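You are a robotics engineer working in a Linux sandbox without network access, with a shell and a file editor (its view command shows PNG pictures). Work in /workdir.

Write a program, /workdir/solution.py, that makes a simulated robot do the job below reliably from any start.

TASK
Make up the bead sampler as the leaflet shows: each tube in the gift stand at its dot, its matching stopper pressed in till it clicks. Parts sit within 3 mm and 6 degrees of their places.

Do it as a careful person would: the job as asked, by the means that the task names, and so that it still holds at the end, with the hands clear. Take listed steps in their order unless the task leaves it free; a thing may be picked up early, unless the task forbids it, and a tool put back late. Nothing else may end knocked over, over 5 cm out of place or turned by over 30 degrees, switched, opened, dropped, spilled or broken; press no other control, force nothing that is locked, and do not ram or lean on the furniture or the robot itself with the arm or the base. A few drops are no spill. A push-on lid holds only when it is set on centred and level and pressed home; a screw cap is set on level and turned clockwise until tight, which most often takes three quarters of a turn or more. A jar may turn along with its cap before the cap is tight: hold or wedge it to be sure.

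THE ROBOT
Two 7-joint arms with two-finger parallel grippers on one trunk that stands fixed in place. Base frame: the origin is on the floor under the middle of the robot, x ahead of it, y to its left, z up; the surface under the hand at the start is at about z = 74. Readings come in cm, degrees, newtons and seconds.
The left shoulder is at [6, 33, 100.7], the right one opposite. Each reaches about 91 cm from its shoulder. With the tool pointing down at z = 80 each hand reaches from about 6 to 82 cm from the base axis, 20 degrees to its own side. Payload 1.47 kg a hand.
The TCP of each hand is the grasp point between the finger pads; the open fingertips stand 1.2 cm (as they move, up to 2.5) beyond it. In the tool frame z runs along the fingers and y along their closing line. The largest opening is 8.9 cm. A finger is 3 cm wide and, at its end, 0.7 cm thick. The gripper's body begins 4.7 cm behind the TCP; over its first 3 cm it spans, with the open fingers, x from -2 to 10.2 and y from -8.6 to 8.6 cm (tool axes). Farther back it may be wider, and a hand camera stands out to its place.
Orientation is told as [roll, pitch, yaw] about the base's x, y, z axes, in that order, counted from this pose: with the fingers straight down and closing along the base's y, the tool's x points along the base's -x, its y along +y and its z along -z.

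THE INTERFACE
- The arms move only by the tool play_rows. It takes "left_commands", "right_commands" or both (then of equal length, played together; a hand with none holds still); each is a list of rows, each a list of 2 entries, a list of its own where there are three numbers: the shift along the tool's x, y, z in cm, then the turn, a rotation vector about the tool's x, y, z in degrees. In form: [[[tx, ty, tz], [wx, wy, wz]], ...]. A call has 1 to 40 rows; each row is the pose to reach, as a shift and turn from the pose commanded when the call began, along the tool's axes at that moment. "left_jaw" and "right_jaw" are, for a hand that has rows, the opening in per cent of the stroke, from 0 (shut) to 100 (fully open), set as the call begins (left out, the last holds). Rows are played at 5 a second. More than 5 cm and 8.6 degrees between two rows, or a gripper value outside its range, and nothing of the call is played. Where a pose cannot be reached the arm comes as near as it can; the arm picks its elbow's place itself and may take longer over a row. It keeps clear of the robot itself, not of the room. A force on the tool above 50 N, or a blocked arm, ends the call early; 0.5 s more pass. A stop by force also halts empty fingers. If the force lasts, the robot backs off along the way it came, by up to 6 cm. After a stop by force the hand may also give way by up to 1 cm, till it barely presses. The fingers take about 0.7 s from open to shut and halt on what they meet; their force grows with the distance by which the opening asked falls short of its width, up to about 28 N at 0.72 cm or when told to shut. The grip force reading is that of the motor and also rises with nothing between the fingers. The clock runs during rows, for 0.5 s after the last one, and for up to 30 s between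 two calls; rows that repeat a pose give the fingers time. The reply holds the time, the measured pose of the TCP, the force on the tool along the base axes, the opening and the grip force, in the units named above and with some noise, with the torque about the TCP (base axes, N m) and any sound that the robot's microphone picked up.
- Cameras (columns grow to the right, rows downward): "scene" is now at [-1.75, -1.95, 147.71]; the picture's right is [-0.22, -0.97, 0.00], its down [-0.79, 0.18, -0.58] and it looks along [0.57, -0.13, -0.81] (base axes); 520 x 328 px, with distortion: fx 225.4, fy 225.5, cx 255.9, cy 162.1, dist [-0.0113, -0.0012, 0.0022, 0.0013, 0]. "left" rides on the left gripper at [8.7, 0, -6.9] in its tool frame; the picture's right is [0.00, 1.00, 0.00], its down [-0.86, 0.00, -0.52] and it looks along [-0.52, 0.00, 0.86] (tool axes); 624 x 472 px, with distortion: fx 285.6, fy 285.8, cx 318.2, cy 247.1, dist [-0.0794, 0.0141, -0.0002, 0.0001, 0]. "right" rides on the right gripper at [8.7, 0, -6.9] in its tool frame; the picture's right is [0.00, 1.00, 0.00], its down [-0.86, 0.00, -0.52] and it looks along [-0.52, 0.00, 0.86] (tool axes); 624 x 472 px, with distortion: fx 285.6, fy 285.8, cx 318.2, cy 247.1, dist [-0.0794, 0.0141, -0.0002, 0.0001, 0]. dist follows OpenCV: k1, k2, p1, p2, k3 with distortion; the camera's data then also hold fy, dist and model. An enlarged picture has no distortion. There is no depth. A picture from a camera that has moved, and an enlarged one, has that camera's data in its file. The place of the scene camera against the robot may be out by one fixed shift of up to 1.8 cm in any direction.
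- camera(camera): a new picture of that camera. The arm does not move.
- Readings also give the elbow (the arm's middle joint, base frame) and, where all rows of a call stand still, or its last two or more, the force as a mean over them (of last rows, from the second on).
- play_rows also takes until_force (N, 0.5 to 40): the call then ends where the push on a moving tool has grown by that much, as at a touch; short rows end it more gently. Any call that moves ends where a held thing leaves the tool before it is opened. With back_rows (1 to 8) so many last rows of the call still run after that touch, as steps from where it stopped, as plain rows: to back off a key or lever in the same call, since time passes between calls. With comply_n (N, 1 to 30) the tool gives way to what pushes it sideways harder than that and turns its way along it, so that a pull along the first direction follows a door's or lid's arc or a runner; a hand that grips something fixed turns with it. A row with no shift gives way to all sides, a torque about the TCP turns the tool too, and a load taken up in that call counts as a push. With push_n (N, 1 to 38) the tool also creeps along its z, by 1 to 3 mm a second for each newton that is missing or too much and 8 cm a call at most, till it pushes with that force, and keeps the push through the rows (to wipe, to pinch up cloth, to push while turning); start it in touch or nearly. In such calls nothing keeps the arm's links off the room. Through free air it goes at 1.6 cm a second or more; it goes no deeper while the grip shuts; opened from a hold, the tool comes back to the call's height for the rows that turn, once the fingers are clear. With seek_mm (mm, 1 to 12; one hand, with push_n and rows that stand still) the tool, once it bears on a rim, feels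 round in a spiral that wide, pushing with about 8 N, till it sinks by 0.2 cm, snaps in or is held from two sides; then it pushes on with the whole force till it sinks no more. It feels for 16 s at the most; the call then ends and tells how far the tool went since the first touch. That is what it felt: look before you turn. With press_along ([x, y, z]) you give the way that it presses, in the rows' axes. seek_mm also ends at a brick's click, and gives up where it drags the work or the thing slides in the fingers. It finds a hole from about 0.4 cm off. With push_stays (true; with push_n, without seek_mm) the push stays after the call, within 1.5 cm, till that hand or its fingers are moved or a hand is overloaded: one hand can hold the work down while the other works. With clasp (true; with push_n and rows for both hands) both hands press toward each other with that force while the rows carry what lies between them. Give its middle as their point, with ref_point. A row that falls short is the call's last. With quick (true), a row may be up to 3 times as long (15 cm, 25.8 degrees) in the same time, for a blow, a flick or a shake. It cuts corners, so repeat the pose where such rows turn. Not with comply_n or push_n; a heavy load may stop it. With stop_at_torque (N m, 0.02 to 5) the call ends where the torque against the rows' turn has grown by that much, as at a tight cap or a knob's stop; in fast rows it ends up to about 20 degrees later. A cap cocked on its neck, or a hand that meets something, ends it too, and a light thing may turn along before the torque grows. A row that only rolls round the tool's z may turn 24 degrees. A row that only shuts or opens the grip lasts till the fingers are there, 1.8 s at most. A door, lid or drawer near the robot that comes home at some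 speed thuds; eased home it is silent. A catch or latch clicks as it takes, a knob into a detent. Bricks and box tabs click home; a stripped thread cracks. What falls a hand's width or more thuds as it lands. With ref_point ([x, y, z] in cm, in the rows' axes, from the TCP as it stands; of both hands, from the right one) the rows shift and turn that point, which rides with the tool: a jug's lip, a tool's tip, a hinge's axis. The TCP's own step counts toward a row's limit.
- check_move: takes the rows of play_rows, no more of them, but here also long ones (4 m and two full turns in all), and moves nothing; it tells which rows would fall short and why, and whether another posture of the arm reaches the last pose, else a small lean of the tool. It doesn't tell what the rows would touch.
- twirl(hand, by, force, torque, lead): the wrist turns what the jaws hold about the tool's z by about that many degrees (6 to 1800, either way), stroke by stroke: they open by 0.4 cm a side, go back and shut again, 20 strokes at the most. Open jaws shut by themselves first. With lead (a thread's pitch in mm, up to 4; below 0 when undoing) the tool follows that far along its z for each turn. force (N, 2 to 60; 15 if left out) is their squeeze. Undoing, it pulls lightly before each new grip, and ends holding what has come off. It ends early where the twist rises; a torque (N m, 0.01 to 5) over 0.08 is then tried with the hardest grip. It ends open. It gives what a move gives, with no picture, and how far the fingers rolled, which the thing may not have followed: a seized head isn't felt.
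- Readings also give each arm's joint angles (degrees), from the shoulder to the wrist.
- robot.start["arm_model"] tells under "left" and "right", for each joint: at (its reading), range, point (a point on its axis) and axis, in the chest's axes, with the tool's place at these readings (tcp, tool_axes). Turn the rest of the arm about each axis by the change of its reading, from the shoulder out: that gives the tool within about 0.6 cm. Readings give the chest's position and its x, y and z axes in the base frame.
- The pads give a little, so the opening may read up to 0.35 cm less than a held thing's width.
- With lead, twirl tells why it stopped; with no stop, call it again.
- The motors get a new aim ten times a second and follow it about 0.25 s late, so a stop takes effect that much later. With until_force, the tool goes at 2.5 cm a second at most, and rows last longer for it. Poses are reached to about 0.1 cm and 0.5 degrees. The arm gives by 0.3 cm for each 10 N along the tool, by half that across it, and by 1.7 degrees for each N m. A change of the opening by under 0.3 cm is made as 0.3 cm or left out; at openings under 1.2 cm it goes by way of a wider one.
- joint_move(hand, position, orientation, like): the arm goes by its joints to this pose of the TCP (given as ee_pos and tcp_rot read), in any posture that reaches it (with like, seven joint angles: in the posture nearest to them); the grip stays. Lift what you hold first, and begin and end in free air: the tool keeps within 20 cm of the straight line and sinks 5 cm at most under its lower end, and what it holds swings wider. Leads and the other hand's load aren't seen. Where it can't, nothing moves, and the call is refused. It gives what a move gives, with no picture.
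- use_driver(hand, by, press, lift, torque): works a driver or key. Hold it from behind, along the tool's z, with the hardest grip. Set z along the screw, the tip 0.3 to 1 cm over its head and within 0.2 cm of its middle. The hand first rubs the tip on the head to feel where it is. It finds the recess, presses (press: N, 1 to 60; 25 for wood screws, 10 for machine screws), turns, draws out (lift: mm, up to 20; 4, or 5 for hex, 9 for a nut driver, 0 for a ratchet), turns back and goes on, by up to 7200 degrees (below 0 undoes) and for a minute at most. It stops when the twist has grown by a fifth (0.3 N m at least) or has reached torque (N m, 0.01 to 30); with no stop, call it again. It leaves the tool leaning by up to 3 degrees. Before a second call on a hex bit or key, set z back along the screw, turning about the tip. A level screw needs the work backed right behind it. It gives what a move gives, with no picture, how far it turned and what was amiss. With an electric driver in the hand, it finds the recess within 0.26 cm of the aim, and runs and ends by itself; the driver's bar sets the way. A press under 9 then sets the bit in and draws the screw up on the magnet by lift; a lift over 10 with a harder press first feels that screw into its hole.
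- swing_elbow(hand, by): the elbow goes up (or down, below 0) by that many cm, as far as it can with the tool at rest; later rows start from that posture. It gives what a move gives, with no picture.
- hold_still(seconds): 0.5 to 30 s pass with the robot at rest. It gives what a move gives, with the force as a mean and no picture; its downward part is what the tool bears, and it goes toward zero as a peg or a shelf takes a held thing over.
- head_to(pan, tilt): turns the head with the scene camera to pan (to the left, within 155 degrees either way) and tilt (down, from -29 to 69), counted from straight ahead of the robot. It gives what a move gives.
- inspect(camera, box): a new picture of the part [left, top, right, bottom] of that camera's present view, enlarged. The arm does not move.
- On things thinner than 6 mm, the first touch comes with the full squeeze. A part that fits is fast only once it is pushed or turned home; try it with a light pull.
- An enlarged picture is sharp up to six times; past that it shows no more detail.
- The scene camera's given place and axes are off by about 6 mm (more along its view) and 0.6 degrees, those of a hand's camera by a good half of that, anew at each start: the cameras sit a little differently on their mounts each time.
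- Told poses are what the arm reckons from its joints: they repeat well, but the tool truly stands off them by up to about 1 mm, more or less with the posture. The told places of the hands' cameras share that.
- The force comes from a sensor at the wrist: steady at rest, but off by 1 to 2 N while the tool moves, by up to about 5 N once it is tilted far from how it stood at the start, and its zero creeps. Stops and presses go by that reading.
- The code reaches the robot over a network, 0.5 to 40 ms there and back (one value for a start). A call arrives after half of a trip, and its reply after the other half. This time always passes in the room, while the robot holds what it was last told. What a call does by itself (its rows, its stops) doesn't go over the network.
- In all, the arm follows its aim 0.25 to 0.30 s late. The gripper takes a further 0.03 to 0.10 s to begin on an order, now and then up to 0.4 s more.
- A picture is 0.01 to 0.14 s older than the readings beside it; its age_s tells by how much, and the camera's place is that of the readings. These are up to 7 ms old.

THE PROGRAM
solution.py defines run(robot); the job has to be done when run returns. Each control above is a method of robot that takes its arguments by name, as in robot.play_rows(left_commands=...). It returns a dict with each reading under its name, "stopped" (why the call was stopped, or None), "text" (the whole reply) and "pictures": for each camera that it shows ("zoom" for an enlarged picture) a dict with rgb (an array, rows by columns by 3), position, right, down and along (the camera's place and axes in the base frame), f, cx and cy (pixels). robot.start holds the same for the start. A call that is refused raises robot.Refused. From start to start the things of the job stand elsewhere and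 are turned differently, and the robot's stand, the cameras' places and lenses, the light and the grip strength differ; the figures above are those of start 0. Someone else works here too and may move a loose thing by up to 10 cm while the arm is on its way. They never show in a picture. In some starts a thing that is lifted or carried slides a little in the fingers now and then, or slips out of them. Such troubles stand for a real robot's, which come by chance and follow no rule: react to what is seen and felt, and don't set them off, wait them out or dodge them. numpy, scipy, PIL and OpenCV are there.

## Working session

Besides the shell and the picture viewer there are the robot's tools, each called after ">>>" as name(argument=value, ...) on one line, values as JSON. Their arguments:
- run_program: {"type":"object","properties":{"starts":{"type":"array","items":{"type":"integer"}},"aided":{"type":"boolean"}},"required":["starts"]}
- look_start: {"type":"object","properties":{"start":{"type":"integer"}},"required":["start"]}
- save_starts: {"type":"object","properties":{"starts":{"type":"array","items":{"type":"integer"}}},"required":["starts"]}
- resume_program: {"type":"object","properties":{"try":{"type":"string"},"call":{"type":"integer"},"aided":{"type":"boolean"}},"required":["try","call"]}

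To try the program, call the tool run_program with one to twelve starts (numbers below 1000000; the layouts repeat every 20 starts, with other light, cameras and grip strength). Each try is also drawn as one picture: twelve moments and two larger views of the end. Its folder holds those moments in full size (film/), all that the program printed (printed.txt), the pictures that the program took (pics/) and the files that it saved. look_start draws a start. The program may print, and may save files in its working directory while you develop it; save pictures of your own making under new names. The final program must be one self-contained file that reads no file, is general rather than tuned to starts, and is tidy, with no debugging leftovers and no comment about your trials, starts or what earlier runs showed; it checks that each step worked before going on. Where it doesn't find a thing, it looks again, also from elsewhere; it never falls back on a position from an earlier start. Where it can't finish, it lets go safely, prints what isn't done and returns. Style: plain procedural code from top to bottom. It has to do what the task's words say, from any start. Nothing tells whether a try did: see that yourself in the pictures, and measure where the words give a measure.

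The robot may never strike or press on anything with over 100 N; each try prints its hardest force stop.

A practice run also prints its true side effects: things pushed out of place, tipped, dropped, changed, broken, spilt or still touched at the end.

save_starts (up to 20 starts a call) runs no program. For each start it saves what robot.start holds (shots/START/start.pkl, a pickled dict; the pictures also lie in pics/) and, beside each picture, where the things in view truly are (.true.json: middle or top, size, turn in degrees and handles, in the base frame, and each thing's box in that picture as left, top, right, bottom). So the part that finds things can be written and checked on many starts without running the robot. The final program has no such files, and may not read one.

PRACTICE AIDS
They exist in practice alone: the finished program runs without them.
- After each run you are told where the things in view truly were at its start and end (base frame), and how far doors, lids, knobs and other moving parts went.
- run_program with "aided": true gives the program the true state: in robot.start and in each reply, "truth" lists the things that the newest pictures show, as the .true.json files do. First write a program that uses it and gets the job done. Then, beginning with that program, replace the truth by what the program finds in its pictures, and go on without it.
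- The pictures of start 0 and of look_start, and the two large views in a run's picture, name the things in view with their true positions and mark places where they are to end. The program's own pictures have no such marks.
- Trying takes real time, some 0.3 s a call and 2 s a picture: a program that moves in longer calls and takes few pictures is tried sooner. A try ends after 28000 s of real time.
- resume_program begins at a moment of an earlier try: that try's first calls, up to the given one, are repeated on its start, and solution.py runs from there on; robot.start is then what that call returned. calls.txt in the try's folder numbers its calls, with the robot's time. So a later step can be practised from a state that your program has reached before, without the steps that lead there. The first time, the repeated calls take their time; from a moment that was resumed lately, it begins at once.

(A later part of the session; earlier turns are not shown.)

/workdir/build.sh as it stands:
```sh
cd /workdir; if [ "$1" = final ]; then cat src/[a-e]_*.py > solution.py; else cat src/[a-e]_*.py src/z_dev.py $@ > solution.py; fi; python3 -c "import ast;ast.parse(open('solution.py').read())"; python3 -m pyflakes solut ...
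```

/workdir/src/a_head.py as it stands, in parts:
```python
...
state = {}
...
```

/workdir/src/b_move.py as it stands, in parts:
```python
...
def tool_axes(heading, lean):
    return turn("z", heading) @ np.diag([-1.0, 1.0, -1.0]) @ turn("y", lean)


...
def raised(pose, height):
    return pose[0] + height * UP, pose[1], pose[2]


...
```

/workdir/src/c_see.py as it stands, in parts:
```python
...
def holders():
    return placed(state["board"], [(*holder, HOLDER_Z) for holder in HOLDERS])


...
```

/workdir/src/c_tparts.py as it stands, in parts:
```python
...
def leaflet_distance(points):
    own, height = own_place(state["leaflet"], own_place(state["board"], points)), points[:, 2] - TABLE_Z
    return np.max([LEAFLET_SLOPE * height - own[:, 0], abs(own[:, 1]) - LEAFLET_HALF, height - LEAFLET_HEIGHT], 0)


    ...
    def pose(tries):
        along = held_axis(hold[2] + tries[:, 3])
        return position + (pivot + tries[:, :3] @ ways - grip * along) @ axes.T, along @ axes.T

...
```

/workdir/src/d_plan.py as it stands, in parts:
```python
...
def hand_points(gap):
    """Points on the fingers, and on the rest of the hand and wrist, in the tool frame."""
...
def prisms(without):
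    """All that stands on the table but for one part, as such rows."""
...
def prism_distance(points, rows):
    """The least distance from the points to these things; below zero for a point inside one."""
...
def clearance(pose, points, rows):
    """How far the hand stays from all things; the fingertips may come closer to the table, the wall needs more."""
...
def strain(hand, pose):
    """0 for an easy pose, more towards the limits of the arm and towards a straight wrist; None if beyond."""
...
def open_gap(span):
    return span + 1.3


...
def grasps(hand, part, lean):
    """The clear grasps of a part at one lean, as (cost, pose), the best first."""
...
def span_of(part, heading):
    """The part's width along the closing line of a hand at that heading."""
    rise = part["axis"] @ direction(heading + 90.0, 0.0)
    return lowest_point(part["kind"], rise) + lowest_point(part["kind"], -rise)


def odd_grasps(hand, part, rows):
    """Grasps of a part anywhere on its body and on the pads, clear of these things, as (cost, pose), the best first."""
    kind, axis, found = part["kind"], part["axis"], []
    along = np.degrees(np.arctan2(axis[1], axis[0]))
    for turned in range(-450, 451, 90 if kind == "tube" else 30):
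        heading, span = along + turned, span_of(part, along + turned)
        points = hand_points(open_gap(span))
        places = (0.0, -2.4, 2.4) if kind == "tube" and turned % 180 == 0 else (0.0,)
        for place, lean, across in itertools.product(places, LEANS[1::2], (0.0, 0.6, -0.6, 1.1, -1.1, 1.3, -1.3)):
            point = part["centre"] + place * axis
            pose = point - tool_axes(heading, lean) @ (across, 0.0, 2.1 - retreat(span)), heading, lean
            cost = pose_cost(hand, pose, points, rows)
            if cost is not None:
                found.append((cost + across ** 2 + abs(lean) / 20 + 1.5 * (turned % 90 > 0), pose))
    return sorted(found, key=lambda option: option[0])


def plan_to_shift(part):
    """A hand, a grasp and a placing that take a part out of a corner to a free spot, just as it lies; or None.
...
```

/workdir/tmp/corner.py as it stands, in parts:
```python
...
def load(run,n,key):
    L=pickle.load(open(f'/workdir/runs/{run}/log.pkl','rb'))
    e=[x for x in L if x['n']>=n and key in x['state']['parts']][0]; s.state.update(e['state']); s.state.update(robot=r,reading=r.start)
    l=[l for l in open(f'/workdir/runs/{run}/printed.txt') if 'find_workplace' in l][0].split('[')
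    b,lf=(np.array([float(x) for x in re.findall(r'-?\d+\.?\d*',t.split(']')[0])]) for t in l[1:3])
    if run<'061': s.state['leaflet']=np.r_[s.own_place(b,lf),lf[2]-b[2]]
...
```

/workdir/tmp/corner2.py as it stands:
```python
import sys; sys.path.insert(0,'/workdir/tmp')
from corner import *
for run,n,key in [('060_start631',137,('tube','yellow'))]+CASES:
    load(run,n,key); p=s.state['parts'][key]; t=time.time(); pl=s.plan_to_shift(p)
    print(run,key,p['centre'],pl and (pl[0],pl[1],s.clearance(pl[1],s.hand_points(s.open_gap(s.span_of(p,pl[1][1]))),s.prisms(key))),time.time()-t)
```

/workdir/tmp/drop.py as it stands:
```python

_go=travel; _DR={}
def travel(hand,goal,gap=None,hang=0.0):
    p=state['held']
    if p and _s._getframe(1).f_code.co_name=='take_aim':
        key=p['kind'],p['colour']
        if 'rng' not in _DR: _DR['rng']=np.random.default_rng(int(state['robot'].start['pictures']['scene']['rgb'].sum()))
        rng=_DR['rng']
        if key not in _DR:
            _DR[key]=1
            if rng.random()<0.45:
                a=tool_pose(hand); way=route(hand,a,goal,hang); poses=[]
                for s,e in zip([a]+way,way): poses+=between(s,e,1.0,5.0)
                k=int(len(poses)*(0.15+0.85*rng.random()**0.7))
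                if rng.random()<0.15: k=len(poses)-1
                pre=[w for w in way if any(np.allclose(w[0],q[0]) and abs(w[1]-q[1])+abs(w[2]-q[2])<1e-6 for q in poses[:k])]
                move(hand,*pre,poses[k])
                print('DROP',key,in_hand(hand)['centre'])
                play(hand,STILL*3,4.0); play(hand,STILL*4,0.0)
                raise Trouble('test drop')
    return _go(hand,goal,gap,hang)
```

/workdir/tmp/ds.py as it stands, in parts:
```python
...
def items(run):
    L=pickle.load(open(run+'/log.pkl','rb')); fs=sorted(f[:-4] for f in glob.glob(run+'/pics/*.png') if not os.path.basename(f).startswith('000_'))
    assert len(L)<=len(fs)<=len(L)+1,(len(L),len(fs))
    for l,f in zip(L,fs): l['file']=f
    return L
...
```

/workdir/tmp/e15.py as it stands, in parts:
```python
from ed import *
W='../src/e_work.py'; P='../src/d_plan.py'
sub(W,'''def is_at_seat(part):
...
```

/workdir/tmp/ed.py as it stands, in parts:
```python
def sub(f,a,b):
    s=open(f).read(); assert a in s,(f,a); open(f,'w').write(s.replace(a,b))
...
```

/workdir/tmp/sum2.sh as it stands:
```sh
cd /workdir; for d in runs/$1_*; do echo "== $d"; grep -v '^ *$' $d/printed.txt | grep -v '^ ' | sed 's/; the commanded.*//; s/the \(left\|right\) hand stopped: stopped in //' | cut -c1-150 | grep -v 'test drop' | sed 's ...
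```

>>> resume_program(try="060_start618", call=285, aided=true)

```text
start 618: the program ran to its end; ended at 684 s after 83 calls; force stops 0; side effects: none; picture: runs/065_start618/film.png
truly, at the start (base frame, cm): red bead tube middle [56.5, 26.5, 79.2], turned -90.0 degrees; orange bead tube middle [40.6, 26.9, 78.9], turned 97.0 degrees; yellow bead tube middle [42.2, 19.3, 78.9], turned 143.0 degrees; green bead tube middle [56.5, 21.0, 79.2], turned -90.0 degrees; blue bead tube middle [56.5, 32.0, 79.2], turned -90.0 degrees; red stopper middle [41.2, -26.5, 76.2], turned -149.0 degrees; orange stopper middle [48.5, -19.1, 76.2], turned -116.0 degrees; yellow stopper middle [54.5, -20.9, 76.2], turned -106.0 degrees; green stopper middle [57.9, -25.3, 76.2], turned -74.0 degrees; blue stopper middle [36.4, -13.1, 76.2], turned -133.0 degrees; walnut gift stand middle [52.5, 3.0, 77.0], turned -90.0 degrees; cream project board middle [50.0, 3.0, 75.8], turned -90.0 degrees
truly, at the end (base frame, cm): red bead tube middle [52.9, 11.3, 79.7], turned -90.0 degrees; orange bead tube middle [52.9, 7.2, 79.7], turned 106.0 degrees; yellow bead tube middle [53.0, 3.0, 79.7], turned -139.0 degrees; green bead tube middle [53.0, -1.2, 79.7], turned -91.0 degrees; blue bead tube middle [53.0, -5.4, 79.7], turned -90.0 degrees; red stopper middle [52.9, 11.3, 83.7], turned -149.0 degrees; orange stopper middle [52.9, 7.2, 83.7], turned -121.0 degrees; yellow stopper middle [54.5, -20.9, 76.2], turned -106.0 degrees; green stopper middle [57.9, -25.3, 76.2], turned -74.0 degrees; blue stopper middle [36.4, -13.1, 76.2], turned -133.0 degrees
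```

```bash
cd /workdir; grep -v '^ *$' runs/065_start618/printed.txt | cut -c1-170 | head -24; sh build.sh tmp/drop.py
```

```text
  #293 502s look_into orange stopper [51.23 -3.14 80.13] ax[-0.39 -0.35  0.85] o0.76 t0.62 m0.76 TRUE ([51.2, -3.0, 80.1], 32) [18.0]
  #293 502s plan_to_seat None [0.7]
  #293 502s plan_to_turn None [1.4]
  #296 525s plan_to_shift (left, ([49.95 -3.39 82.23], 191.39, 0.00), ([40.95 17.24 78.7 ], 191.39, 0.00)) [7.9]
  #298 530s lower False [-0.    0.12 -0.04] F[-0.5  0.5  0.1] [0.0]
  #300 533s lower True [ 0.08 -0.04  3.67] F[-0.7  0.6  0.5] [0.0]
The orange stopper: the hand touched something on its way down.
  #308 546s look_into orange stopper [51.37 -2.9  80.11] ax[-0.23 -0.2   0.95] o0.70 t0.50 m0.61 TRUE ([51.5, -2.9, 80.0], 18) [9.6]
  #308 546s plan_to_seat None [0.8]
  #308 546s plan_to_turn None [1.5]
  #311 570s plan_to_shift (left, ([51.57 -2.34 82.21], 70.79, 0.00), ([42.42 18.06 78.63], 70.79, 0.00)) [7.9]
  #313 576s lower False [0.   0.01 0.01] F[-0.6  0.5 -0.3] [0.0]
  #315 579s lower True [ 0.03 -0.05  3.7 ] F[-0.3  0.9  0.9] [0.0]
The orange stopper: the hand touched something on its way down.
  #322 591s look_into orange stopper [51.45 -2.91 80.01] ax[-0.13 -0.19  0.97] o0.83 t0.65 m0.88 TRUE ([51.5, -2.9, 80.0], 12) [5.8]
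  #322 591s plan_to_seat None [0.8]
  #322 591s plan_to_turn None [1.5]
  #323 591s plan_to_shift (right, ([50.15 -2.81 82.11], -184.68, 0.00), ([ 43.45 -14.31  78.6 ], -184.68, 0.00)) [5.1]
  #326 612s lower False [-0.02  0.01  0.06] F[-0.3  0.5  0.2] [0.0]
  #328 615s lower False [-0.    0.06 -0.06] F[-0.3  0.4  0.2] [0.0]
  #331 623s lower False [ 0.04 -0.01  0.01] F[-0.3  0.5  0.2] [0.0]
  #332 628s lower True [ 0.08 -0.01  1.33] F[-0.6  0.1  0.7] [0.0]
  #339 639s find_stand (array([52.55,  2.96,  0.2 ]), 'roygb') [0.4]
  #339 639s refit check_work red stopper [52.95 11.34 83.6 ] ax[0. 0. 1.] o0.91 t0.94 m1.18 [0.1]
```

>>> run_program(starts=[701,706,710,713,716,717], aided=true)

```text
start 701: the program ran to its end; ended at 828 s after 491 calls; force stops 0; side effects: none; picture: runs/066_start701/film.png
truly, at the start (base frame, cm): red bead tube middle [61.5, 21.5, 79.2], turned -90.0 degrees; orange bead tube middle [47.1, 26.8, 78.9], turned 61.0 degrees; yellow bead tube middle [50.9, 13.3, 78.9], turned 42.0 degrees; green bead tube middle [61.5, 16.0, 79.2], turned -90.0 degrees; blue bead tube middle [61.5, 27.0, 79.2], turned -90.0 degrees; red stopper middle [51.0, -27.3, 76.2], turned -46.0 degrees; orange stopper middle [63.7, -20.8, 76.2], turned 59.0 degrees; yellow stopper middle [57.0, -25.0, 76.2], turned -90.0 degrees; green stopper middle [61.4, -27.3, 76.2], turned -54.0 degrees; blue stopper middle [43.1, -15.4, 76.2], turned 112.0 degrees; walnut gift stand middle [57.5, -2.0, 77.0], turned -90.0 degrees; cream project board middle [55.0, -2.0, 75.8], turned -90.0 degrees
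truly, at the end (base frame, cm): red bead tube middle [58.0, 6.4, 79.7], turned -91.0 degrees; orange bead tube middle [57.9, 2.2, 79.7], turned 61.0 degrees; yellow bead tube middle [58.0, -1.9, 79.7], turned 30.0 degrees; green bead tube middle [57.9, -6.2, 79.7], turned -91.0 degrees; blue bead tube middle [57.9, -10.4, 79.7], turned -90.0 degrees; red stopper middle [58.0, 6.4, 83.7], turned 90.0 degrees; orange stopper middle [57.9, 2.2, 83.7], turned -140.0 degrees; yellow stopper middle [58.0, -1.9, 83.7], turned -25.0 degrees; green stopper middle [57.9, -6.2, 83.7], turned -63.0 degrees; blue stopper middle [57.9, -10.4, 83.7], turned 115.0 degrees

start 706: the program ran to its end; ended at 1877 s after 837 calls; force stops 0; side effects: none; picture: runs/066_start706/film.png
truly, at the start (base frame, cm): red bead tube middle [71.5, 16.5, 79.2], turned -90.0 degrees; orange bead tube middle [52.2, 15.9, 78.9], turned 124.0 degrees; yellow bead tube middle [56.4, 9.3, 78.9], turned 71.0 degrees; green bead tube middle [67.8, 9.6, 78.9], turned 28.0 degrees; blue bead tube middle [71.5, 22.0, 79.2], turned -90.0 degrees; red stopper middle [54.3, -33.9, 76.2], turned 142.0 degrees; orange stopper middle [67.8, -21.8, 76.2], turned -109.0 degrees; yellow stopper middle [67.0, -30.0, 76.2], turned -90.0 degrees; green stopper middle [69.5, -42.7, 75.0], turned -12.0 degrees; blue stopper middle [59.4, -17.8, 76.2], turned -102.0 degrees; walnut gift stand middle [67.5, -7.0, 77.0], turned -90.0 degrees; cream project board middle [65.0, -7.0, 75.8], turned -90.0 degrees
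truly, at the end (base frame, cm): red bead tube middle [67.9, 1.4, 79.7], turned -121.0 degrees; orange bead tube middle [67.9, -2.8, 79.7], turned 146.0 degrees; yellow bead tube middle [67.9, -7.0, 79.7], turned 74.0 degrees; green bead tube middle [67.6, 14.1, 76.3], turned 11.0 degrees; blue bead tube middle [67.9, -15.4, 79.7], turned -90.0 degrees; red stopper middle [67.9, 1.4, 83.7], turned -1.0 degrees; orange stopper middle [67.9, -2.8, 83.7], turned -76.0 degrees; yellow stopper middle [67.9, -7.0, 83.7], turned -101.0 degrees; green stopper middle [69.5, -42.7, 75.0], turned -12.0 degrees; blue stopper middle [67.9, -15.4, 83.7], turned -88.0 degrees

start 710: the program ran to its end; ended at 1276 s after 702 calls; force stops 0; side effects: stopper green on the floor; picture: runs/066_start710/film.png
truly, at the start (base frame, cm): red bead tube middle [69.6, 21.6, 78.9], turned 130.0 degrees; orange bead tube middle [57.1, 25.6, 78.9], turned 101.0 degrees; yellow bead tube middle [61.3, 11.8, 78.9], turned -11.0 degrees; green bead tube middle [69.8, 16.4, 78.9], turned 75.0 degrees; blue bead tube middle [65.6, 28.3, 77.7], turned 141.0 degrees; red stopper middle [60.1, -39.1, 76.2], turned -163.0 degrees; orange stopper middle [69.3, -26.1, 76.2], turned 66.0 degrees; yellow stopper middle [62.0, -30.0, 76.2], turned -90.0 degrees; green stopper middle [69.6, -32.6, 76.2], turned -73.0 degrees; blue stopper middle [51.4, -20.6, 76.2], turned 87.0 degrees; walnut gift stand middle [62.5, -7.0, 77.0], turned -90.0 degrees; cream project board middle [60.0, -7.0, 75.8], turned -90.0 degrees
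truly, at the end (base frame, cm): red bead tube middle [62.9, 1.4, 79.7], turned 130.0 degrees; orange bead tube middle [62.9, -2.8, 79.7], turned 100.0 degrees; yellow bead tube middle [62.9, -7.0, 79.7], turned 4.0 degrees; green bead tube middle [63.0, -11.1, 79.7], turned 154.0 degrees; blue bead tube middle [62.9, -15.4, 79.7], turned 171.0 degrees; red stopper middle [62.9, 1.4, 83.7], turned 106.0 degrees; orange stopper middle [62.9, -2.8, 83.7], turned 66.0 degrees; yellow stopper middle [62.9, -7.0, 83.7], turned 150.0 degrees; green stopper middle [3.5, -23.0, 1.2], turned 114.0 degrees; blue stopper middle [62.9, -15.4, 83.7], turned 87.0 degrees

start 713: the program ran to its end; ended at 680 s after 400 calls; force stops 0; side effects: none; picture: runs/066_start713/film.png
truly, at the start (base frame, cm): red bead tube middle [64.6, 14.7, 78.9], turned -179.0 degrees; orange bead tube middle [53.7, 19.9, 78.9], turned 139.0 degrees; yellow bead tube middle [48.9, 10.5, 78.9], turned 115.0 degrees; green bead tube middle [57.9, 6.5, 78.9], turned 110.0 degrees; blue bead tube middle [64.2, 20.7, 78.9], turned -139.0 degrees; red stopper middle [44.4, -42.4, 76.2], turned 138.0 degrees; orange stopper middle [57.5, -26.9, 76.2], turned -176.0 degrees; yellow stopper middle [57.0, -35.0, 76.2], turned -90.0 degrees; green stopper middle [62.3, -41.5, 76.2], turned -102.0 degrees; blue stopper middle [45.6, -24.7, 76.2], turned 94.0 degrees; walnut gift stand middle [57.5, -12.0, 77.0], turned -90.0 degrees; cream project board middle [55.0, -12.0, 75.8], turned -90.0 degrees
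truly, at the end (base frame, cm): red bead tube middle [57.8, -3.7, 79.7], turned 179.0 degrees; orange bead tube middle [57.8, -7.8, 79.7], turned 138.0 degrees; yellow bead tube middle [57.8, -12.0, 79.7], turned 112.0 degrees; green bead tube middle [57.8, -16.2, 79.7], turned 109.0 degrees; blue bead tube middle [57.8, -20.4, 79.7], turned -90.0 degrees; red stopper middle [57.8, -3.7, 83.7], turned 99.0 degrees; orange stopper middle [57.8, -7.8, 83.7], turned 149.0 degrees; yellow stopper middle [57.8, -12.0, 83.7], turned -89.0 degrees; green stopper middle [57.8, -16.2, 83.7], turned -101.0 degrees; blue stopper middle [57.8, -20.4, 83.7], turned 98.0 degrees

start 716: the program ran to its end; ended at 932 s after 585 calls; force stops 0; side effects: none; picture: runs/066_start716/film.png
truly, at the start (base frame, cm): red bead tube middle [56.5, 11.5, 79.2], turned -90.0 degrees; orange bead tube middle [49.7, 20.3, 78.9], turned 53.0 degrees; yellow bead tube middle [39.2, 10.7, 78.9], turned -157.0 degrees; green bead tube middle [56.5, 6.0, 79.2], turned -90.0 degrees; blue bead tube middle [55.2, 23.2, 77.7], turned -76.0 degrees; red stopper middle [45.9, -37.3, 76.2], turned 127.0 degrees; orange stopper middle [56.2, -27.9, 76.2], turned -130.0 degrees; yellow stopper middle [50.9, -33.4, 76.2], turned 51.0 degrees; green stopper middle [57.0, -40.0, 76.2], turned -90.0 degrees; blue stopper middle [42.2, -19.9, 76.2], turned 12.0 degrees; walnut gift stand middle [52.5, -12.0, 77.0], turned -90.0 degrees; cream project board middle [50.0, -12.0, 75.8], turned -90.0 degrees; leaflet middle [77.4, -6.9, 87.3], turned -90.0 degrees
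truly, at the end (base frame, cm): red bead tube middle [52.9, -3.6, 79.7], turned -90.0 degrees; orange bead tube middle [52.9, -7.7, 79.7], turned 54.0 degrees; yellow bead tube middle [52.9, -12.1, 79.7], turned -170.0 degrees; green bead tube middle [52.9, -16.2, 79.7], turned 39.0 degrees; blue bead tube middle [53.0, -20.4, 79.7], turned -47.0 degrees; red stopper middle [52.9, -3.6, 83.7], turned 128.0 degrees; orange stopper middle [52.9, -7.7, 83.7], turned -123.0 degrees; yellow stopper middle [52.9, -12.1, 83.7], turned -27.0 degrees; green stopper middle [52.9, -16.2, 83.7], turned -104.0 degrees; blue stopper middle [53.0, -20.4, 83.7], turned 16.0 degrees

start 717: the program ran to its end; ended at 927 s after 523 calls; force stops 0; side effects: none; picture: runs/066_start717/film.png
truly, at the start (base frame, cm): red bead tube middle [71.5, 16.5, 79.2], turned -90.0 degrees; orange bead tube middle [62.4, 26.9, 78.9], turned 10.0 degrees; yellow bead tube middle [62.8, 9.8, 78.9], turned 39.0 degrees; green bead tube middle [71.5, 11.0, 79.2], turned -90.0 degrees; blue bead tube middle [71.1, 28.7, 77.7], turned 129.0 degrees; red stopper middle [57.8, -34.4, 76.2], turned 119.0 degrees; orange stopper middle [72.7, -25.3, 76.2], turned -109.0 degrees; yellow stopper middle [64.4, -30.9, 76.2], turned 64.0 degrees; green stopper middle [71.3, -37.1, 76.2], turned -5.0 degrees; blue stopper middle [57.7, -19.0, 76.2], turned -46.0 degrees
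truly, at the end (base frame, cm): red bead tube middle [68.0, 1.4, 79.7], turned -121.0 degrees; orange bead tube middle [68.0, -2.8, 79.7], turned 25.0 degrees; yellow bead tube middle [68.0, -7.0, 79.7], turned 113.0 degrees; green bead tube middle [68.0, -11.1, 79.7], turned -92.0 degrees; blue bead tube middle [68.0, -15.4, 79.7], turned 150.0 degrees; red stopper middle [68.0, 1.4, 83.7], turned 82.0 degrees; orange stopper middle [68.0, -2.8, 83.7], turned 107.0 degrees; yellow stopper middle [68.0, -7.0, 83.7], turned 64.0 degrees; green stopper middle [68.0, -11.1, 83.7], turned -7.0 degrees; blue stopper middle [68.0, -15.4, 83.7], turned -45.0 degrees
```

```bash
cd /workdir; sh tmp/sum2.sh 066; grep -c DROP runs/066_*/printed.txt; grep -h "LEANT\|least elbow" runs/066_*/printed.txt; grep -n "green tube\|plan_to" runs/066_start706/printed.txt | head -30 | cut -c1-200; grep "find_workplace" runs/066_start706/printed.txt; grep -n "green" runs/066_start710/printed.txt | grep -v "tube" | head -20 | cut -c1-200
```

```text
== runs/066_start701
 1 d:green tube; 1 d:yellow tube; 1 d:red stopper; 1 d:orange stopper; 1 d:yellow stopper; 1 d:green stopper; 1 d:blue stopper; 1 bead sampler is made up.; 1 least elbow room (12.6, 225); 1 cpu 130 mem 512;
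== runs/066_start706
 1 d:green tube; 4 green tube: no hand has a clear way to it.; 1 d:yellow tube; 1 d:orange tube; 8 green tube: no hand has a clear way to it.; 1 d:red stopper; 1 orange stopper: it is not between the fingers.; 1 d:yellow stopper; 12 green tube: no hand has a clear way to it.; 1 Not done: green tube, green stopper.; 1 least elbow room (9.2, 387); 1 cpu 558 mem 463;
== runs/066_start710
 1 d:green tube; 1 green tube: the hand touched something on its way down.; 1 d:red stopper; 1 red stopper: it is no longer where it was.; 1 d:yellow stopper; 1 d:green stopper; 3 green stopper is not to be found.; 1 Not done: green stopper.; 1 least elbow room (8.6, 697); 1 cpu 253 mem 483;
== runs/066_start713
 1 d:blue tube; 1 d:red stopper; 1 d:orange stopper; 1 bead sampler is made up.; 1 least elbow room (13.2, 189); 1 cpu 108 mem 496;
== runs/066_start716
 1 d:green tube; 1 green tube: it is no longer where it was.; 1 d:yellow tube; 1 d:orange tube; 1 d:orange stopper; 1 d:yellow stopper; 1 d:green stopper; 1 d:blue stopper; 1 bead sampler is made up.; 1 least elbow room (14.2, 555); 1 cpu 138 mem 462;
== runs/066_start717
 1 d:blue tube; 1 d:yellow tube; 1 d:red stopper; 1 d:orange stopper; 1 bead sampler is made up.; 1 least elbow room (9.5, 113); 1 cpu 155 mem 467;
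runs/066_start701/printed.txt:7
runs/066_start706/printed.txt:5
runs/066_start710/printed.txt:4
runs/066_start713/printed.txt:3
runs/066_start716/printed.txt:7
runs/066_start717/printed.txt:4
least elbow room (12.6, 225)
least elbow room (9.2, 387)
least elbow room (8.6, 697)
least elbow room (13.2, 189)
least elbow room (14.2, 555)
least elbow room (9.5, 113)
14:  #35 56s search_views green tube [67.76  9.72 79.03] ax[0. 0. 1.] o0.81 t0.22 m0.86 [0.5]
17:  #42 75s plan_to_seat (left, ([71.06 22.46 82.78], 135.00, 25.00), ([ 67.59 -14.93  83.24], 135.00, 25.00)) [3.6]
27:  #62 108s look_into green tube [67.69  9.74 79.01] ax[0. 0. 1.] o0.86 t0.29 m1.08 TRUE ([67.8, 9.6, 78.9], 0) [0.5]
28:  #65 119s plan_to_seat (right, ([67.47  9.52 82.57], -135.00, 15.00), ([ 67.98 -11.4   83.31], -90.00, 15.00)) [4.8]
30:  #68 125s refit pick_up green tube [67.74  9.73 79.02] ax[0. 0. 1.] o0.81 t0.20 m0.84 [0.1]
35:The green tube: test drop.
36:  #85 155s look_into green tube [67.57 14.18 76.3 ] ax[-0.22  0.97  0.04] o0.49 t0.67 m0.71 TRUE ([67.6, 14.1, 76.3], 90) [6.7]
37:  #85 155s plan_to_seat None [0.4]
38:  #85 155s plan_to_turn None [0.8]
39:  #85 155s plan_to_shift None [4.1]
40:The green tube: no hand has a clear way to it.
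41:  #91 175s look_into green tube [67.56 14.14 76.34] ax[-0.22  0.97  0.04] o0.47 t0.67 m0.68 TRUE ([67.6, 14.1, 76.3], 90) [3.5]
42:  #91 175s plan_to_seat None [0.4]
43:  #91 175s plan_to_turn None [0.8]
44:  #91 175s plan_to_shift None [4.0]
45:The green tube: no hand has a clear way to it.
48:  #103 205s look_into green tube [67.56 14.17 76.33] ax[-0.22  0.98  0.04] o0.48 t0.66 m0.69 TRUE ([67.6, 14.1, 76.3], 90) [3.5]
49:  #103 205s plan_to_seat None [0.4]
50:  #103 205s plan_to_turn None [0.7]
51:  #103 205s plan_to_shift None [3.7]
52:The green tube: no hand has a clear way to it.
53:  #114 232s search_views green tube [ 93.94 -32.02  77.46] ax[0. 0. 1.] o0.65 t0.28 m0.72 [5.2]
54:  #120 249s closest_fit green tube [ 94.03 -32.05  77.08] ax[0. 0. 1.] o0.10 t0.00 m0.00 [2.7]
55:  #120 249s look_into green tube [ 94.03 -32.05  77.08] ax[0. 0. 1.] o0.10 t0.00 m0.00 TRUE ([67.6, 14.1, 76.3], 90) [3.0]
58:  #124 263s search_views green tube [66.28 12.12 76.53] ax[ 0.91 -0.36  0.2 ] o0.58 t0.41 m0.69 [7.3]
59:  #135 291s look_into green tube [67.52 14.09 76.48] ax[-0.2   0.98  0.02] o0.49 t0.67 m0.72 TRUE ([67.6, 14.1, 76.3], 90) [7.0]
60:  #135 291s plan_to_seat None [0.4]
61:  #135 291s plan_to_turn None [0.8]
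62:  #135 291s plan_to_shift None [4.2]
63:The green tube: no hand has a clear way to it.
  #5 7s find_workplace (array([64.64, -7.99, -0.06]), array([21.98, -1.84, -1.1 ])) [0.1]
9:  #35 58s search_views green stopper [ 69.66 -32.62  76.32] ax[0. 0. 1.] o0.81 t0.92 m1.01 [0.7]
234:  #502 906s look_into green stopper [ 69.66 -32.63  76.19] ax[0. 0. 1.] o0.80 t0.97 m1.01 TRUE ([69.6, -32.6, 76.2], 0) [0.6]
237:  #506 913s refit pick_up green stopper [ 69.62 -32.65  76.2 ] ax[0. 0. 1.] o0.77 t0.96 m0.96 [0.1]
240:DROP ('stopper', 'green') [ 63.09 -11.71  87.8 ]
242:The green stopper: test drop.
243:  #519 936s closest_fit green stopper [ 63.12 -11.17  82.5 ] ax[0. 0. 1.] o0.56 t0.03 m0.11 [3.9]
244:  #519 936s look_into green stopper [ 63.12 -11.17  82.5 ] ax[0. 0. 1.] o0.56 t0.03 m0.11 TRUE ([3.5, -23.0, 1.2], 90) [4.1]
250:  #558 1006s search_views green stopper [ 60.65 -12.83  77.89] ax[0.38 0.15 0.91] o0.93 t0.20 m0.57 [2.2]
251:  #564 1019s closest_fit green stopper [ 59.87 -11.86  76.79] ax[ 0.15 -0.83 -0.53] o0.37 t0.28 m0.16 [3.8]
252:  #564 1019s look_into green stopper [ 59.87 -11.86  76.79] ax[ 0.15 -0.83 -0.53] o0.37 t0.28 m0.16 TRUE ([3.5, -23.0, 1.2], 90) [4.0]
255:The green stopper is not to be found.
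277:  #608 1084s search_views green stopper [ 59.24 -10.46  77.99] ax[-0.97  0.01 -0.24] o0.56 t0.20 m0.28 [2.8]
278:  #612 1090s closest_fit green stopper [ 59.95 -11.89  76.62] ax[ 0.23 -0.8  -0.56] o0.38 t0.27 m0.16 [3.1]
279:  #612 1090s look_into green stopper [ 59.95 -11.89  76.62] ax[ 0.23 -0.8  -0.56] o0.38 t0.27 m0.16 TRUE ([3.5, -23.0, 1.2], 90) [3.2]
283:  #638 1135s search_views green stopper [ 60.34 -13.02  76.76] ax[0.37 0.19 0.91] o0.94 t0.23 m0.61 [4.9]
284:  #644 1151s closest_fit green stopper [ 59.86 -11.78  76.67] ax[0.91 0.   0.41] o0.48 t0.27 m0.25 [7.9]
285:  #644 1151s look_into green stopper [ 59.86 -11.78  76.67] ax[0.91 0.   0.41] o0.48 t0.27 m0.25 TRUE ([3.5, -23.0, 1.2], 90) [8.2]
288:The green stopper is not to be found.
299:  #686 1230s search_views green stopper [ 60.6  -12.69  77.43] ax[-0.52 -0.18 -0.83] o0.94 t0.19 m0.56 [4.5]
300:  #692 1246s closest_fit green stopper [ 59.63 -11.8   76.83] ax[-0.91 -0.   -0.42] o0.53 t0.24 m0.28 [7.8]
```

```bash
cd /workdir; sh build.sh final; cat > tmp/corner3.py <<'E'
import sys; sys.path.insert(0,'/workdir/tmp')
from corner import *
run,n,key=sys.argv[1],int(sys.argv[2]),(sys.argv[3],sys.argv[4])
load(run,n,key); p=s.state['parts'][key]; print(p['centre'],p['axis'],s.state['board'],s.holders(),{k:v['centre'] for k,v in s.state['parts'].items()})
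rec=[]
def spy(hand,pose,points,rows):
    st=[s.strain(hand,pose),s.strain(hand,s.raised(pose,max(0,s.CLEAR_Z+6-pose[0][2])))]
    ax=s.tool_axes(*pose[1:]); f,re=(pose[0]+c@ax.T for c in points); ev=np.vstack([f,re])
    fl=np.array([(*s.state["board"], *s.BOARD_HALF, 0, s.BOARD_Z), (0, 0, 0, 500, 500, 0, s.TABLE_Z)])
    rec.append((s.clearance(pose,points,rows),hand,pose,np.array([s.prism_distance(f,rows),s.prism_distance(re,rows),6*s.prism_distance(f,fl),s.prism_distance(re,fl)-.3,s.leaflet_distance(ev).min()-1]),st))
    return None
s.pose_cost=spy
for name,f in (('plain',lambda h:[s.grasps(h,p,l) for l in s.LEANS]),('odd',lambda h:s.odd_grasps(h,p,s.prisms(key)))):
    rec.clear()
    for h in s.SIDE: f(h)
    rec.sort(key=lambda x:-x[0]); print(' ',name,len(rec))
    for x in rec[:3]+[x for x in rec if None not in x[4]][:5]: print('    %.2f'%x[0],x[1],x[2][0],round(x[2][1]),x[2][2],x[3],x[4])
E
python3 tmp/corner3.py 066_start706 800 tube green; tail -30 runs/066_start706/printed.txt | grep -v '^ *$' | cut -c1-170 | tail -12; ls runs/066_start706/pics | grep png | sort -n | tail -12 | tr '\n' ' '
```

```text
[67.5  14.09 76.47] [-0.19  0.98  0.01] [65.06 -6.91  0.06] [[71.54 11.09 77.6 ]
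 [71.54 16.59 77.6 ]
 [71.53 22.09 77.6 ]
 [63.04 13.84 77.6 ]
 [63.04 19.34 77.6 ]] {('stopper', 'green'): array([ 69.58, -42.66,  74.9 ]), ('tube', 'orange'): array([67.92, -2.68, 79.75]), ('stopper', 'orange'): array([67.92, -2.68, 83.65]), ('stopper', 'blue'): array([ 67.92, -15.28,  83.65]), ('tube', 'blue'): array([ 67.92, -15.28,  79.75]), ('tube', 'yellow'): array([67.92, -6.88, 79.75]), ('stopper', 'yellow'): array([67.92, -6.88, 83.65]), ('stopper', 'red'): array([67.92,  1.52, 83.65]), ('tube', 'red'): array([67.92,  1.52, 79.75]), ('tube', 'green'): array([67.5 , 14.09, 76.47])}
  plain 235
    -0.52 left [66.81 17.57 78.23] 101 50.0 [-0.52  0.67  1.67  2.77 15.91] [0.0, 0.0]
    -0.53 left [66.84 17.42 78.33] 101 45.0 [-0.53  0.94  1.79  3.04 16.  ] [0.0, 0.0]
    -0.54 left [66.87 17.26 78.41] 101 40.0 [-0.54  1.2   1.96  3.3  16.07] [0.0, 0.0]
    -0.52 left [66.81 17.57 78.23] 101 50.0 [-0.52  0.67  1.67  2.77 15.91] [0.0, 0.0]
    -0.53 left [66.84 17.42 78.33] 101 45.0 [-0.53  0.94  1.79  3.04 16.  ] [0.0, 0.0]
    -0.54 left [66.87 17.26 78.41] 101 40.0 [-0.54  1.2   1.96  3.3  16.07] [0.0, 0.0]
    -0.54 left [66.91 17.09 78.47] 281 -35.0 [-0.54  1.44  2.18  2.72 16.13] [0.0, 0.0]
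    -0.54 left [66.91 17.09 78.47] 101 35.0 [-0.54  1.44  2.18  3.54 16.13] [0.0, 0.0]
  odd 2940
    -0.03 left [67.37 14.07 78.33] -349 40.0 [-0.03  1.12  5.    3.22  4.12] [None, None]
    -0.03 left [67.37 14.07 78.33] 11 40.0 [-0.03  1.12  5.    3.22  4.12] [None, None]
    -0.03 left [67.37 14.07 78.33] 371 40.0 [-0.03  1.12  5.    3.22  4.12] [None, None]
    -0.12 right [67.18 14.03 78.17] -169 50.0 [-0.12  0.6   4.23  2.7  17.47] [np.float64(0.2900267317578825), 0.0]
    -0.16 right [67.31 14.06 78.33] -169 50.0 [-0.16  0.76  5.15  2.86 17.4 ] [np.float64(0.27052445865757374), 0.0]
    -0.24 left [67.48 14.09 78.2 ] 191 40.0 [-0.24  0.99  4.23  3.09 17.07] [np.float64(0.814791562947144), 0.0]
    -0.24 right [67.48 14.09 78.2 ] -169 40.0 [-0.24  0.99  4.23  3.09 17.07] [0.0, 0.0]
    -0.31 left [67.1  14.02 77.88] 191 40.0 [-0.31  0.67  2.3   2.77 17.33] [np.float64(0.8523806214862876), 0.0]
  #820 1819s look_into green tube [ 93.81 -31.98  77.28] ax[0. 0. 1.] o0.11 t0.00 m0.00 TRUE ([67.6, 14.1, 76.3], 90) [3.2]
  #820 1819s search_views None [5.2]
  #824 1833s find_stand (array([67.51, -6.89, -0.01]), 'roygb') [0.5]
  #824 1833s search_views green tube [66.26 12.06 76.49] ax[ 0.91 -0.34  0.22] o0.57 t0.42 m0.62 [9.0]
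  #835 1863s look_into green tube [67.54 14.11 76.45] ax[-0.21  0.98  0.02] o0.51 t0.68 m0.77 TRUE ([67.6, 14.1, 76.3], 90) [7.2]
  #835 1863s plan_to_seat None [0.4]
  #835 1863s plan_to_turn None [0.8]
  #835 1863s plan_to_shift None [3.9]
The green tube: no hand has a clear way to it.
Not done: green tube, green stopper.
least elbow room (9.2, 387)
cpu 558 mem 463
869_left.png 871_left.png 873_left.png 875_left.png 880_zoom.png 882_zoom.png 884_right.png 886_right.png 890_zoom.png 892_zoom.png 894_zoom.png 897_zoom.png 
```

View /workdir/runs/066_start706/pics/897_zoom.png

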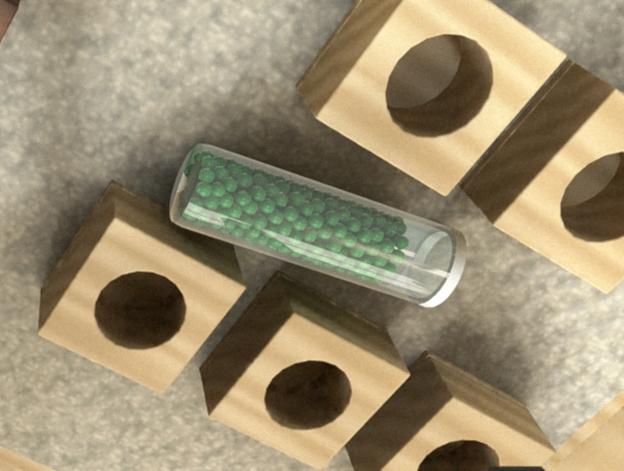

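```bash
cd /workdir; cat >> tmp/corner3.py <<'E'
import importlib
print('--- brush')
s.pose_cost=pc if 'pc' in globals() else None
E
sed -i 's/^rec=\[\]$/rec=[]; pc=s.pose_cost/' tmp/corner3.py; cat >> tmp/corner3.py <<'E'
rows=s.prisms(key)
for brush in (0,.25,.5):
    for h in s.SIDE:
        g=s.odd_grasps(h,p,rows-(0,0,0,0,0,brush,0)); print(brush,h,len(g),g[:2])
print(s.plan_to_shift(p))
E
python3 tmp/corner3.py 066_start706 800 tube green | sed -n '/--- brush/,$p'
```

```text
--- brush
0 left 0 []
0 right 0 []
0.25 left 0 []
0.25 right 0 []
0.5 left 0 []
0.5 right 0 []
None
```

```bash
cd /workdir/tmp; python3 - <<'E'
from ed import *
sub('../src/d_plan.py','''    for turned in range(-450, 451, 90 if kind == "tube" else 30):
        heading, span = along + turned, span_of(part, along + turned)
        points = hand_points(open_gap(span))
''','''    for turned, skew in itertools.product(range(-450, 451, 90), (0, -10, 10) if kind == "tube" else (0, -30, 30)):
        heading = along + turned + skew
        span = span_of(part, heading)
        points = hand_points(open_gap(span))
''')
sub('../src/d_plan.py','''abs(lean) / 20 + 1.5 * (turned % 90 > 0), pose))''','''abs(lean) / 20 + 1.5 * (skew != 0), pose))''')
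E
cd ..; sh build.sh final; time python3 tmp/corner3.py 066_start706 800 tube green | sed -n '/--- brush/,$p' | cut -c1-330; python3 tmp/corner3.py 066_start706 86 tube green | sed -n '/--- brush/,$p' | cut -c1-330; python3 tmp/corner2.py | cut -c1-220; sed -n '74,86p' runs/066_start706/calls.txt | tr '\n' ';'
```

```text
--- brush
0 left 6 [(np.float64(4.130988219137473), (array([67.5 , 14.09, 77.73]), np.float64(181.17688246119454), np.float64(0.0))), (np.float64(4.76211745594196), (array([67.28, 14.09, 77.71]), np.float64(181.17688246119454), np.float64(10.0)))]
0 right 2 [(np.float64(8.15948355594628), (array([67.24, 14.09, 78.12]), np.float64(-178.82311753880546), np.float64(50.0))), (np.float64(8.57456943593166), (array([67.37, 14.09, 78.27]), np.float64(-178.82311753880546), np.float64(50.0)))]
0.25 left 9 [(np.float64(3.130988219137473), (array([67.5 , 14.09, 77.73]), np.float64(181.17688246119454), np.float64(0.0))), (np.float64(3.7621174559419597), (array([67.28, 14.09, 77.71]), np.float64(181.17688246119454), np.float64(10.0)))]
0.25 right 4 [(np.float64(7.01524924401938), (array([67.15, 14.09, 77.82]), np.float64(-178.82311753880546), np.float64(40.0))), (np.float64(7.774188412533182), (array([67.24, 14.09, 78.12]), np.float64(-178.82311753880546), np.float64(50.0)))]
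0.5 left 17 [(np.float64(2.130988219137473), (array([67.5 , 14.09, 77.73]), np.float64(181.17688246119454), np.float64(0.0))), (np.float64(2.7621174559419597), (array([67.28, 14.09, 77.71]), np.float64(181.17688246119454), np.float64(10.0)))]
0.5 right 10 [(np.float64(6.01524924401938), (array([67.15, 14.09, 77.82]), np.float64(-178.82311753880546), np.float64(40.0))), (np.float64(6.303647187238656), (array([66.87, 14.08, 77.56]), np.float64(1.1768824611945377), np.float64(-30.0)))]
('left', (array([67.5 , 14.09, 77.73]), np.float64(181.17688246119454), np.float64(0.0)), (array([57.17,  7.58, 77.65]), np.float64(181.17688246119454), np.float64(0.0)))
--- brush
0 left 0 []
0 right 0 []
0.25 left 4 [(np.float64(5.129315522791524), (array([67.35, 14.17, 77.54]), np.float64(182.66555910466252), np.float64(10.0))), (np.float64(5.244907837154884), (array([67.14, 14.16, 77.48]), np.float64(182.66555910466252), np.float64(20.0)))]
0.25 right 2 [(np.float64(8.479050642448144), (array([67.31, 14.17, 77.95]), np.float64(-177.33444089533748), np.float64(50.0))), (np.float64(8.878633401316257), (array([67.44, 14.17, 78.11]), np.float64(-177.33444089533748), np.float64(50.0)))]
0.5 left 6 [(np.float64(4.286175312035224), (array([67.14, 14.16, 77.48]), np.float64(182.66555910466252), np.float64(20.0))), (np.float64(4.523399402939085), (array([67.35, 14.17, 77.54]), np.float64(2.6655591046625204), np.float64(-10.0)))]
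0.5 right 5 [(np.float64(6.726934877331921), (array([67.22, 14.16, 77.65]), np.float64(-177.33444089533748), np.float64(40.0))), (np.float64(7.439664974033596), (array([67.46, 14.17, 77.69]), np.float64(-177.33444089533748), np.float64(30.0)))]
('left', (array([67.35, 14.17, 77.54]), np.float64(182.66555910466252), np.float64(10.0)), (array([56.97, -4.03, 77.75]), np.float64(182.66555910466252), np.float64(10.0)))
060_start631 ('tube', 'yellow') [73.18  3.27 75.32] ('left', (array([71.87,  3.34, 76.43]), np.float64(-3.4205035355901003), np.float64(-10.0)), np.float64(0.8189268065721365)) 3.4260172843933105
060_start631 ('stopper', 'orange') [72.73 -3.2  75.27] None 5.398333549499512
060_start618 ('stopper', 'orange') [51.18 -3.15 80.08] ('left', (array([49.92, -3.46, 82.18]), np.float64(193.6047619434647), np.float64(0.0)), np.float64(-0.08323395722518523)) 8.260277271270752
060_start618 ('stopper', 'orange') [51.37 -3.02 79.87] ('left', (array([50.07, -3.02, 81.97]), np.float64(180.0), np.float64(0.0)), np.float64(0.15690535318881893)) 5.417996644973755
060_start619 ('stopper', 'red') [62.3   7.33 76.16] ('left', (array([63.6 ,  7.33, 78.26]), np.float64(180.0), np.float64(0.0)), np.float64(0.433795312782006)) 2.3532826900482178
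74 134.2 s play_rows;75 135.9 s play_rows;76 140.5 s play_rows;77 141.3 s joint_move;78 145.3 s play_rows;79 145.3 s inspect;80 147.8 s play_rows;81 147.8 s inspect;82 153.3 s play_rows;83 153.3 s inspect;84 155.1 s play_rows;85 155.2 s inspect;86 168.2 s play_rows;
real	0m35.809s
user	0m35.607s
sys	0m0.102s
```

```bash
cd /workdir; python3 tmp/mkres.py 066_start706 77 'work_on("tube","green"); print(state["done"]); attempt(park,state["busy"])' after
```

```text
state of 79 left None 1
```

>>> resume_program(try="066_start706", call=77, aided=true)

```text
start 706: the program ran to its end; ended at 322 s after 87 calls; force stops 0; side effects: none; picture: runs/067_start706/film.png
truly, at the start (base frame, cm): red bead tube middle [71.5, 16.5, 79.2], turned -90.0 degrees; orange bead tube middle [52.2, 15.9, 78.9], turned 124.0 degrees; yellow bead tube middle [56.4, 9.3, 78.9], turned 71.0 degrees; green bead tube middle [67.8, 9.6, 78.9], turned 28.0 degrees; blue bead tube middle [71.5, 22.0, 79.2], turned -90.0 degrees; red stopper middle [54.3, -33.9, 76.2], turned 142.0 degrees; orange stopper middle [67.8, -21.8, 76.2], turned -109.0 degrees; yellow stopper middle [67.0, -30.0, 76.2], turned -90.0 degrees; green stopper middle [69.5, -42.7, 75.0], turned -12.0 degrees; blue stopper middle [59.4, -17.8, 76.2], turned -102.0 degrees; walnut gift stand middle [67.5, -7.0, 77.0], turned -90.0 degrees; cream project board middle [65.0, -7.0, 75.8], turned -90.0 degrees
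truly, at the end (base frame, cm): red bead tube middle [71.5, 16.5, 79.2], turned -90.0 degrees; orange bead tube middle [52.2, 15.9, 78.9], turned 124.0 degrees; yellow bead tube middle [56.4, 9.3, 78.9], turned 71.0 degrees; green bead tube middle [68.0, -11.1, 79.7], turned -120.0 degrees; blue bead tube middle [68.0, -15.4, 79.7], turned -90.0 degrees; red stopper middle [54.3, -33.9, 76.2], turned 142.0 degrees; orange stopper middle [67.8, -21.8, 76.2], turned -109.0 degrees; yellow stopper middle [67.0, -30.0, 76.2], turned -90.0 degrees; green stopper middle [69.5, -42.7, 75.0], turned -12.0 degrees; blue stopper middle [59.4, -17.8, 76.2], turned -102.0 degrees
```

```bash
cd /workdir; sh build.sh tmp/drop.py
```

```text
(no output)
```

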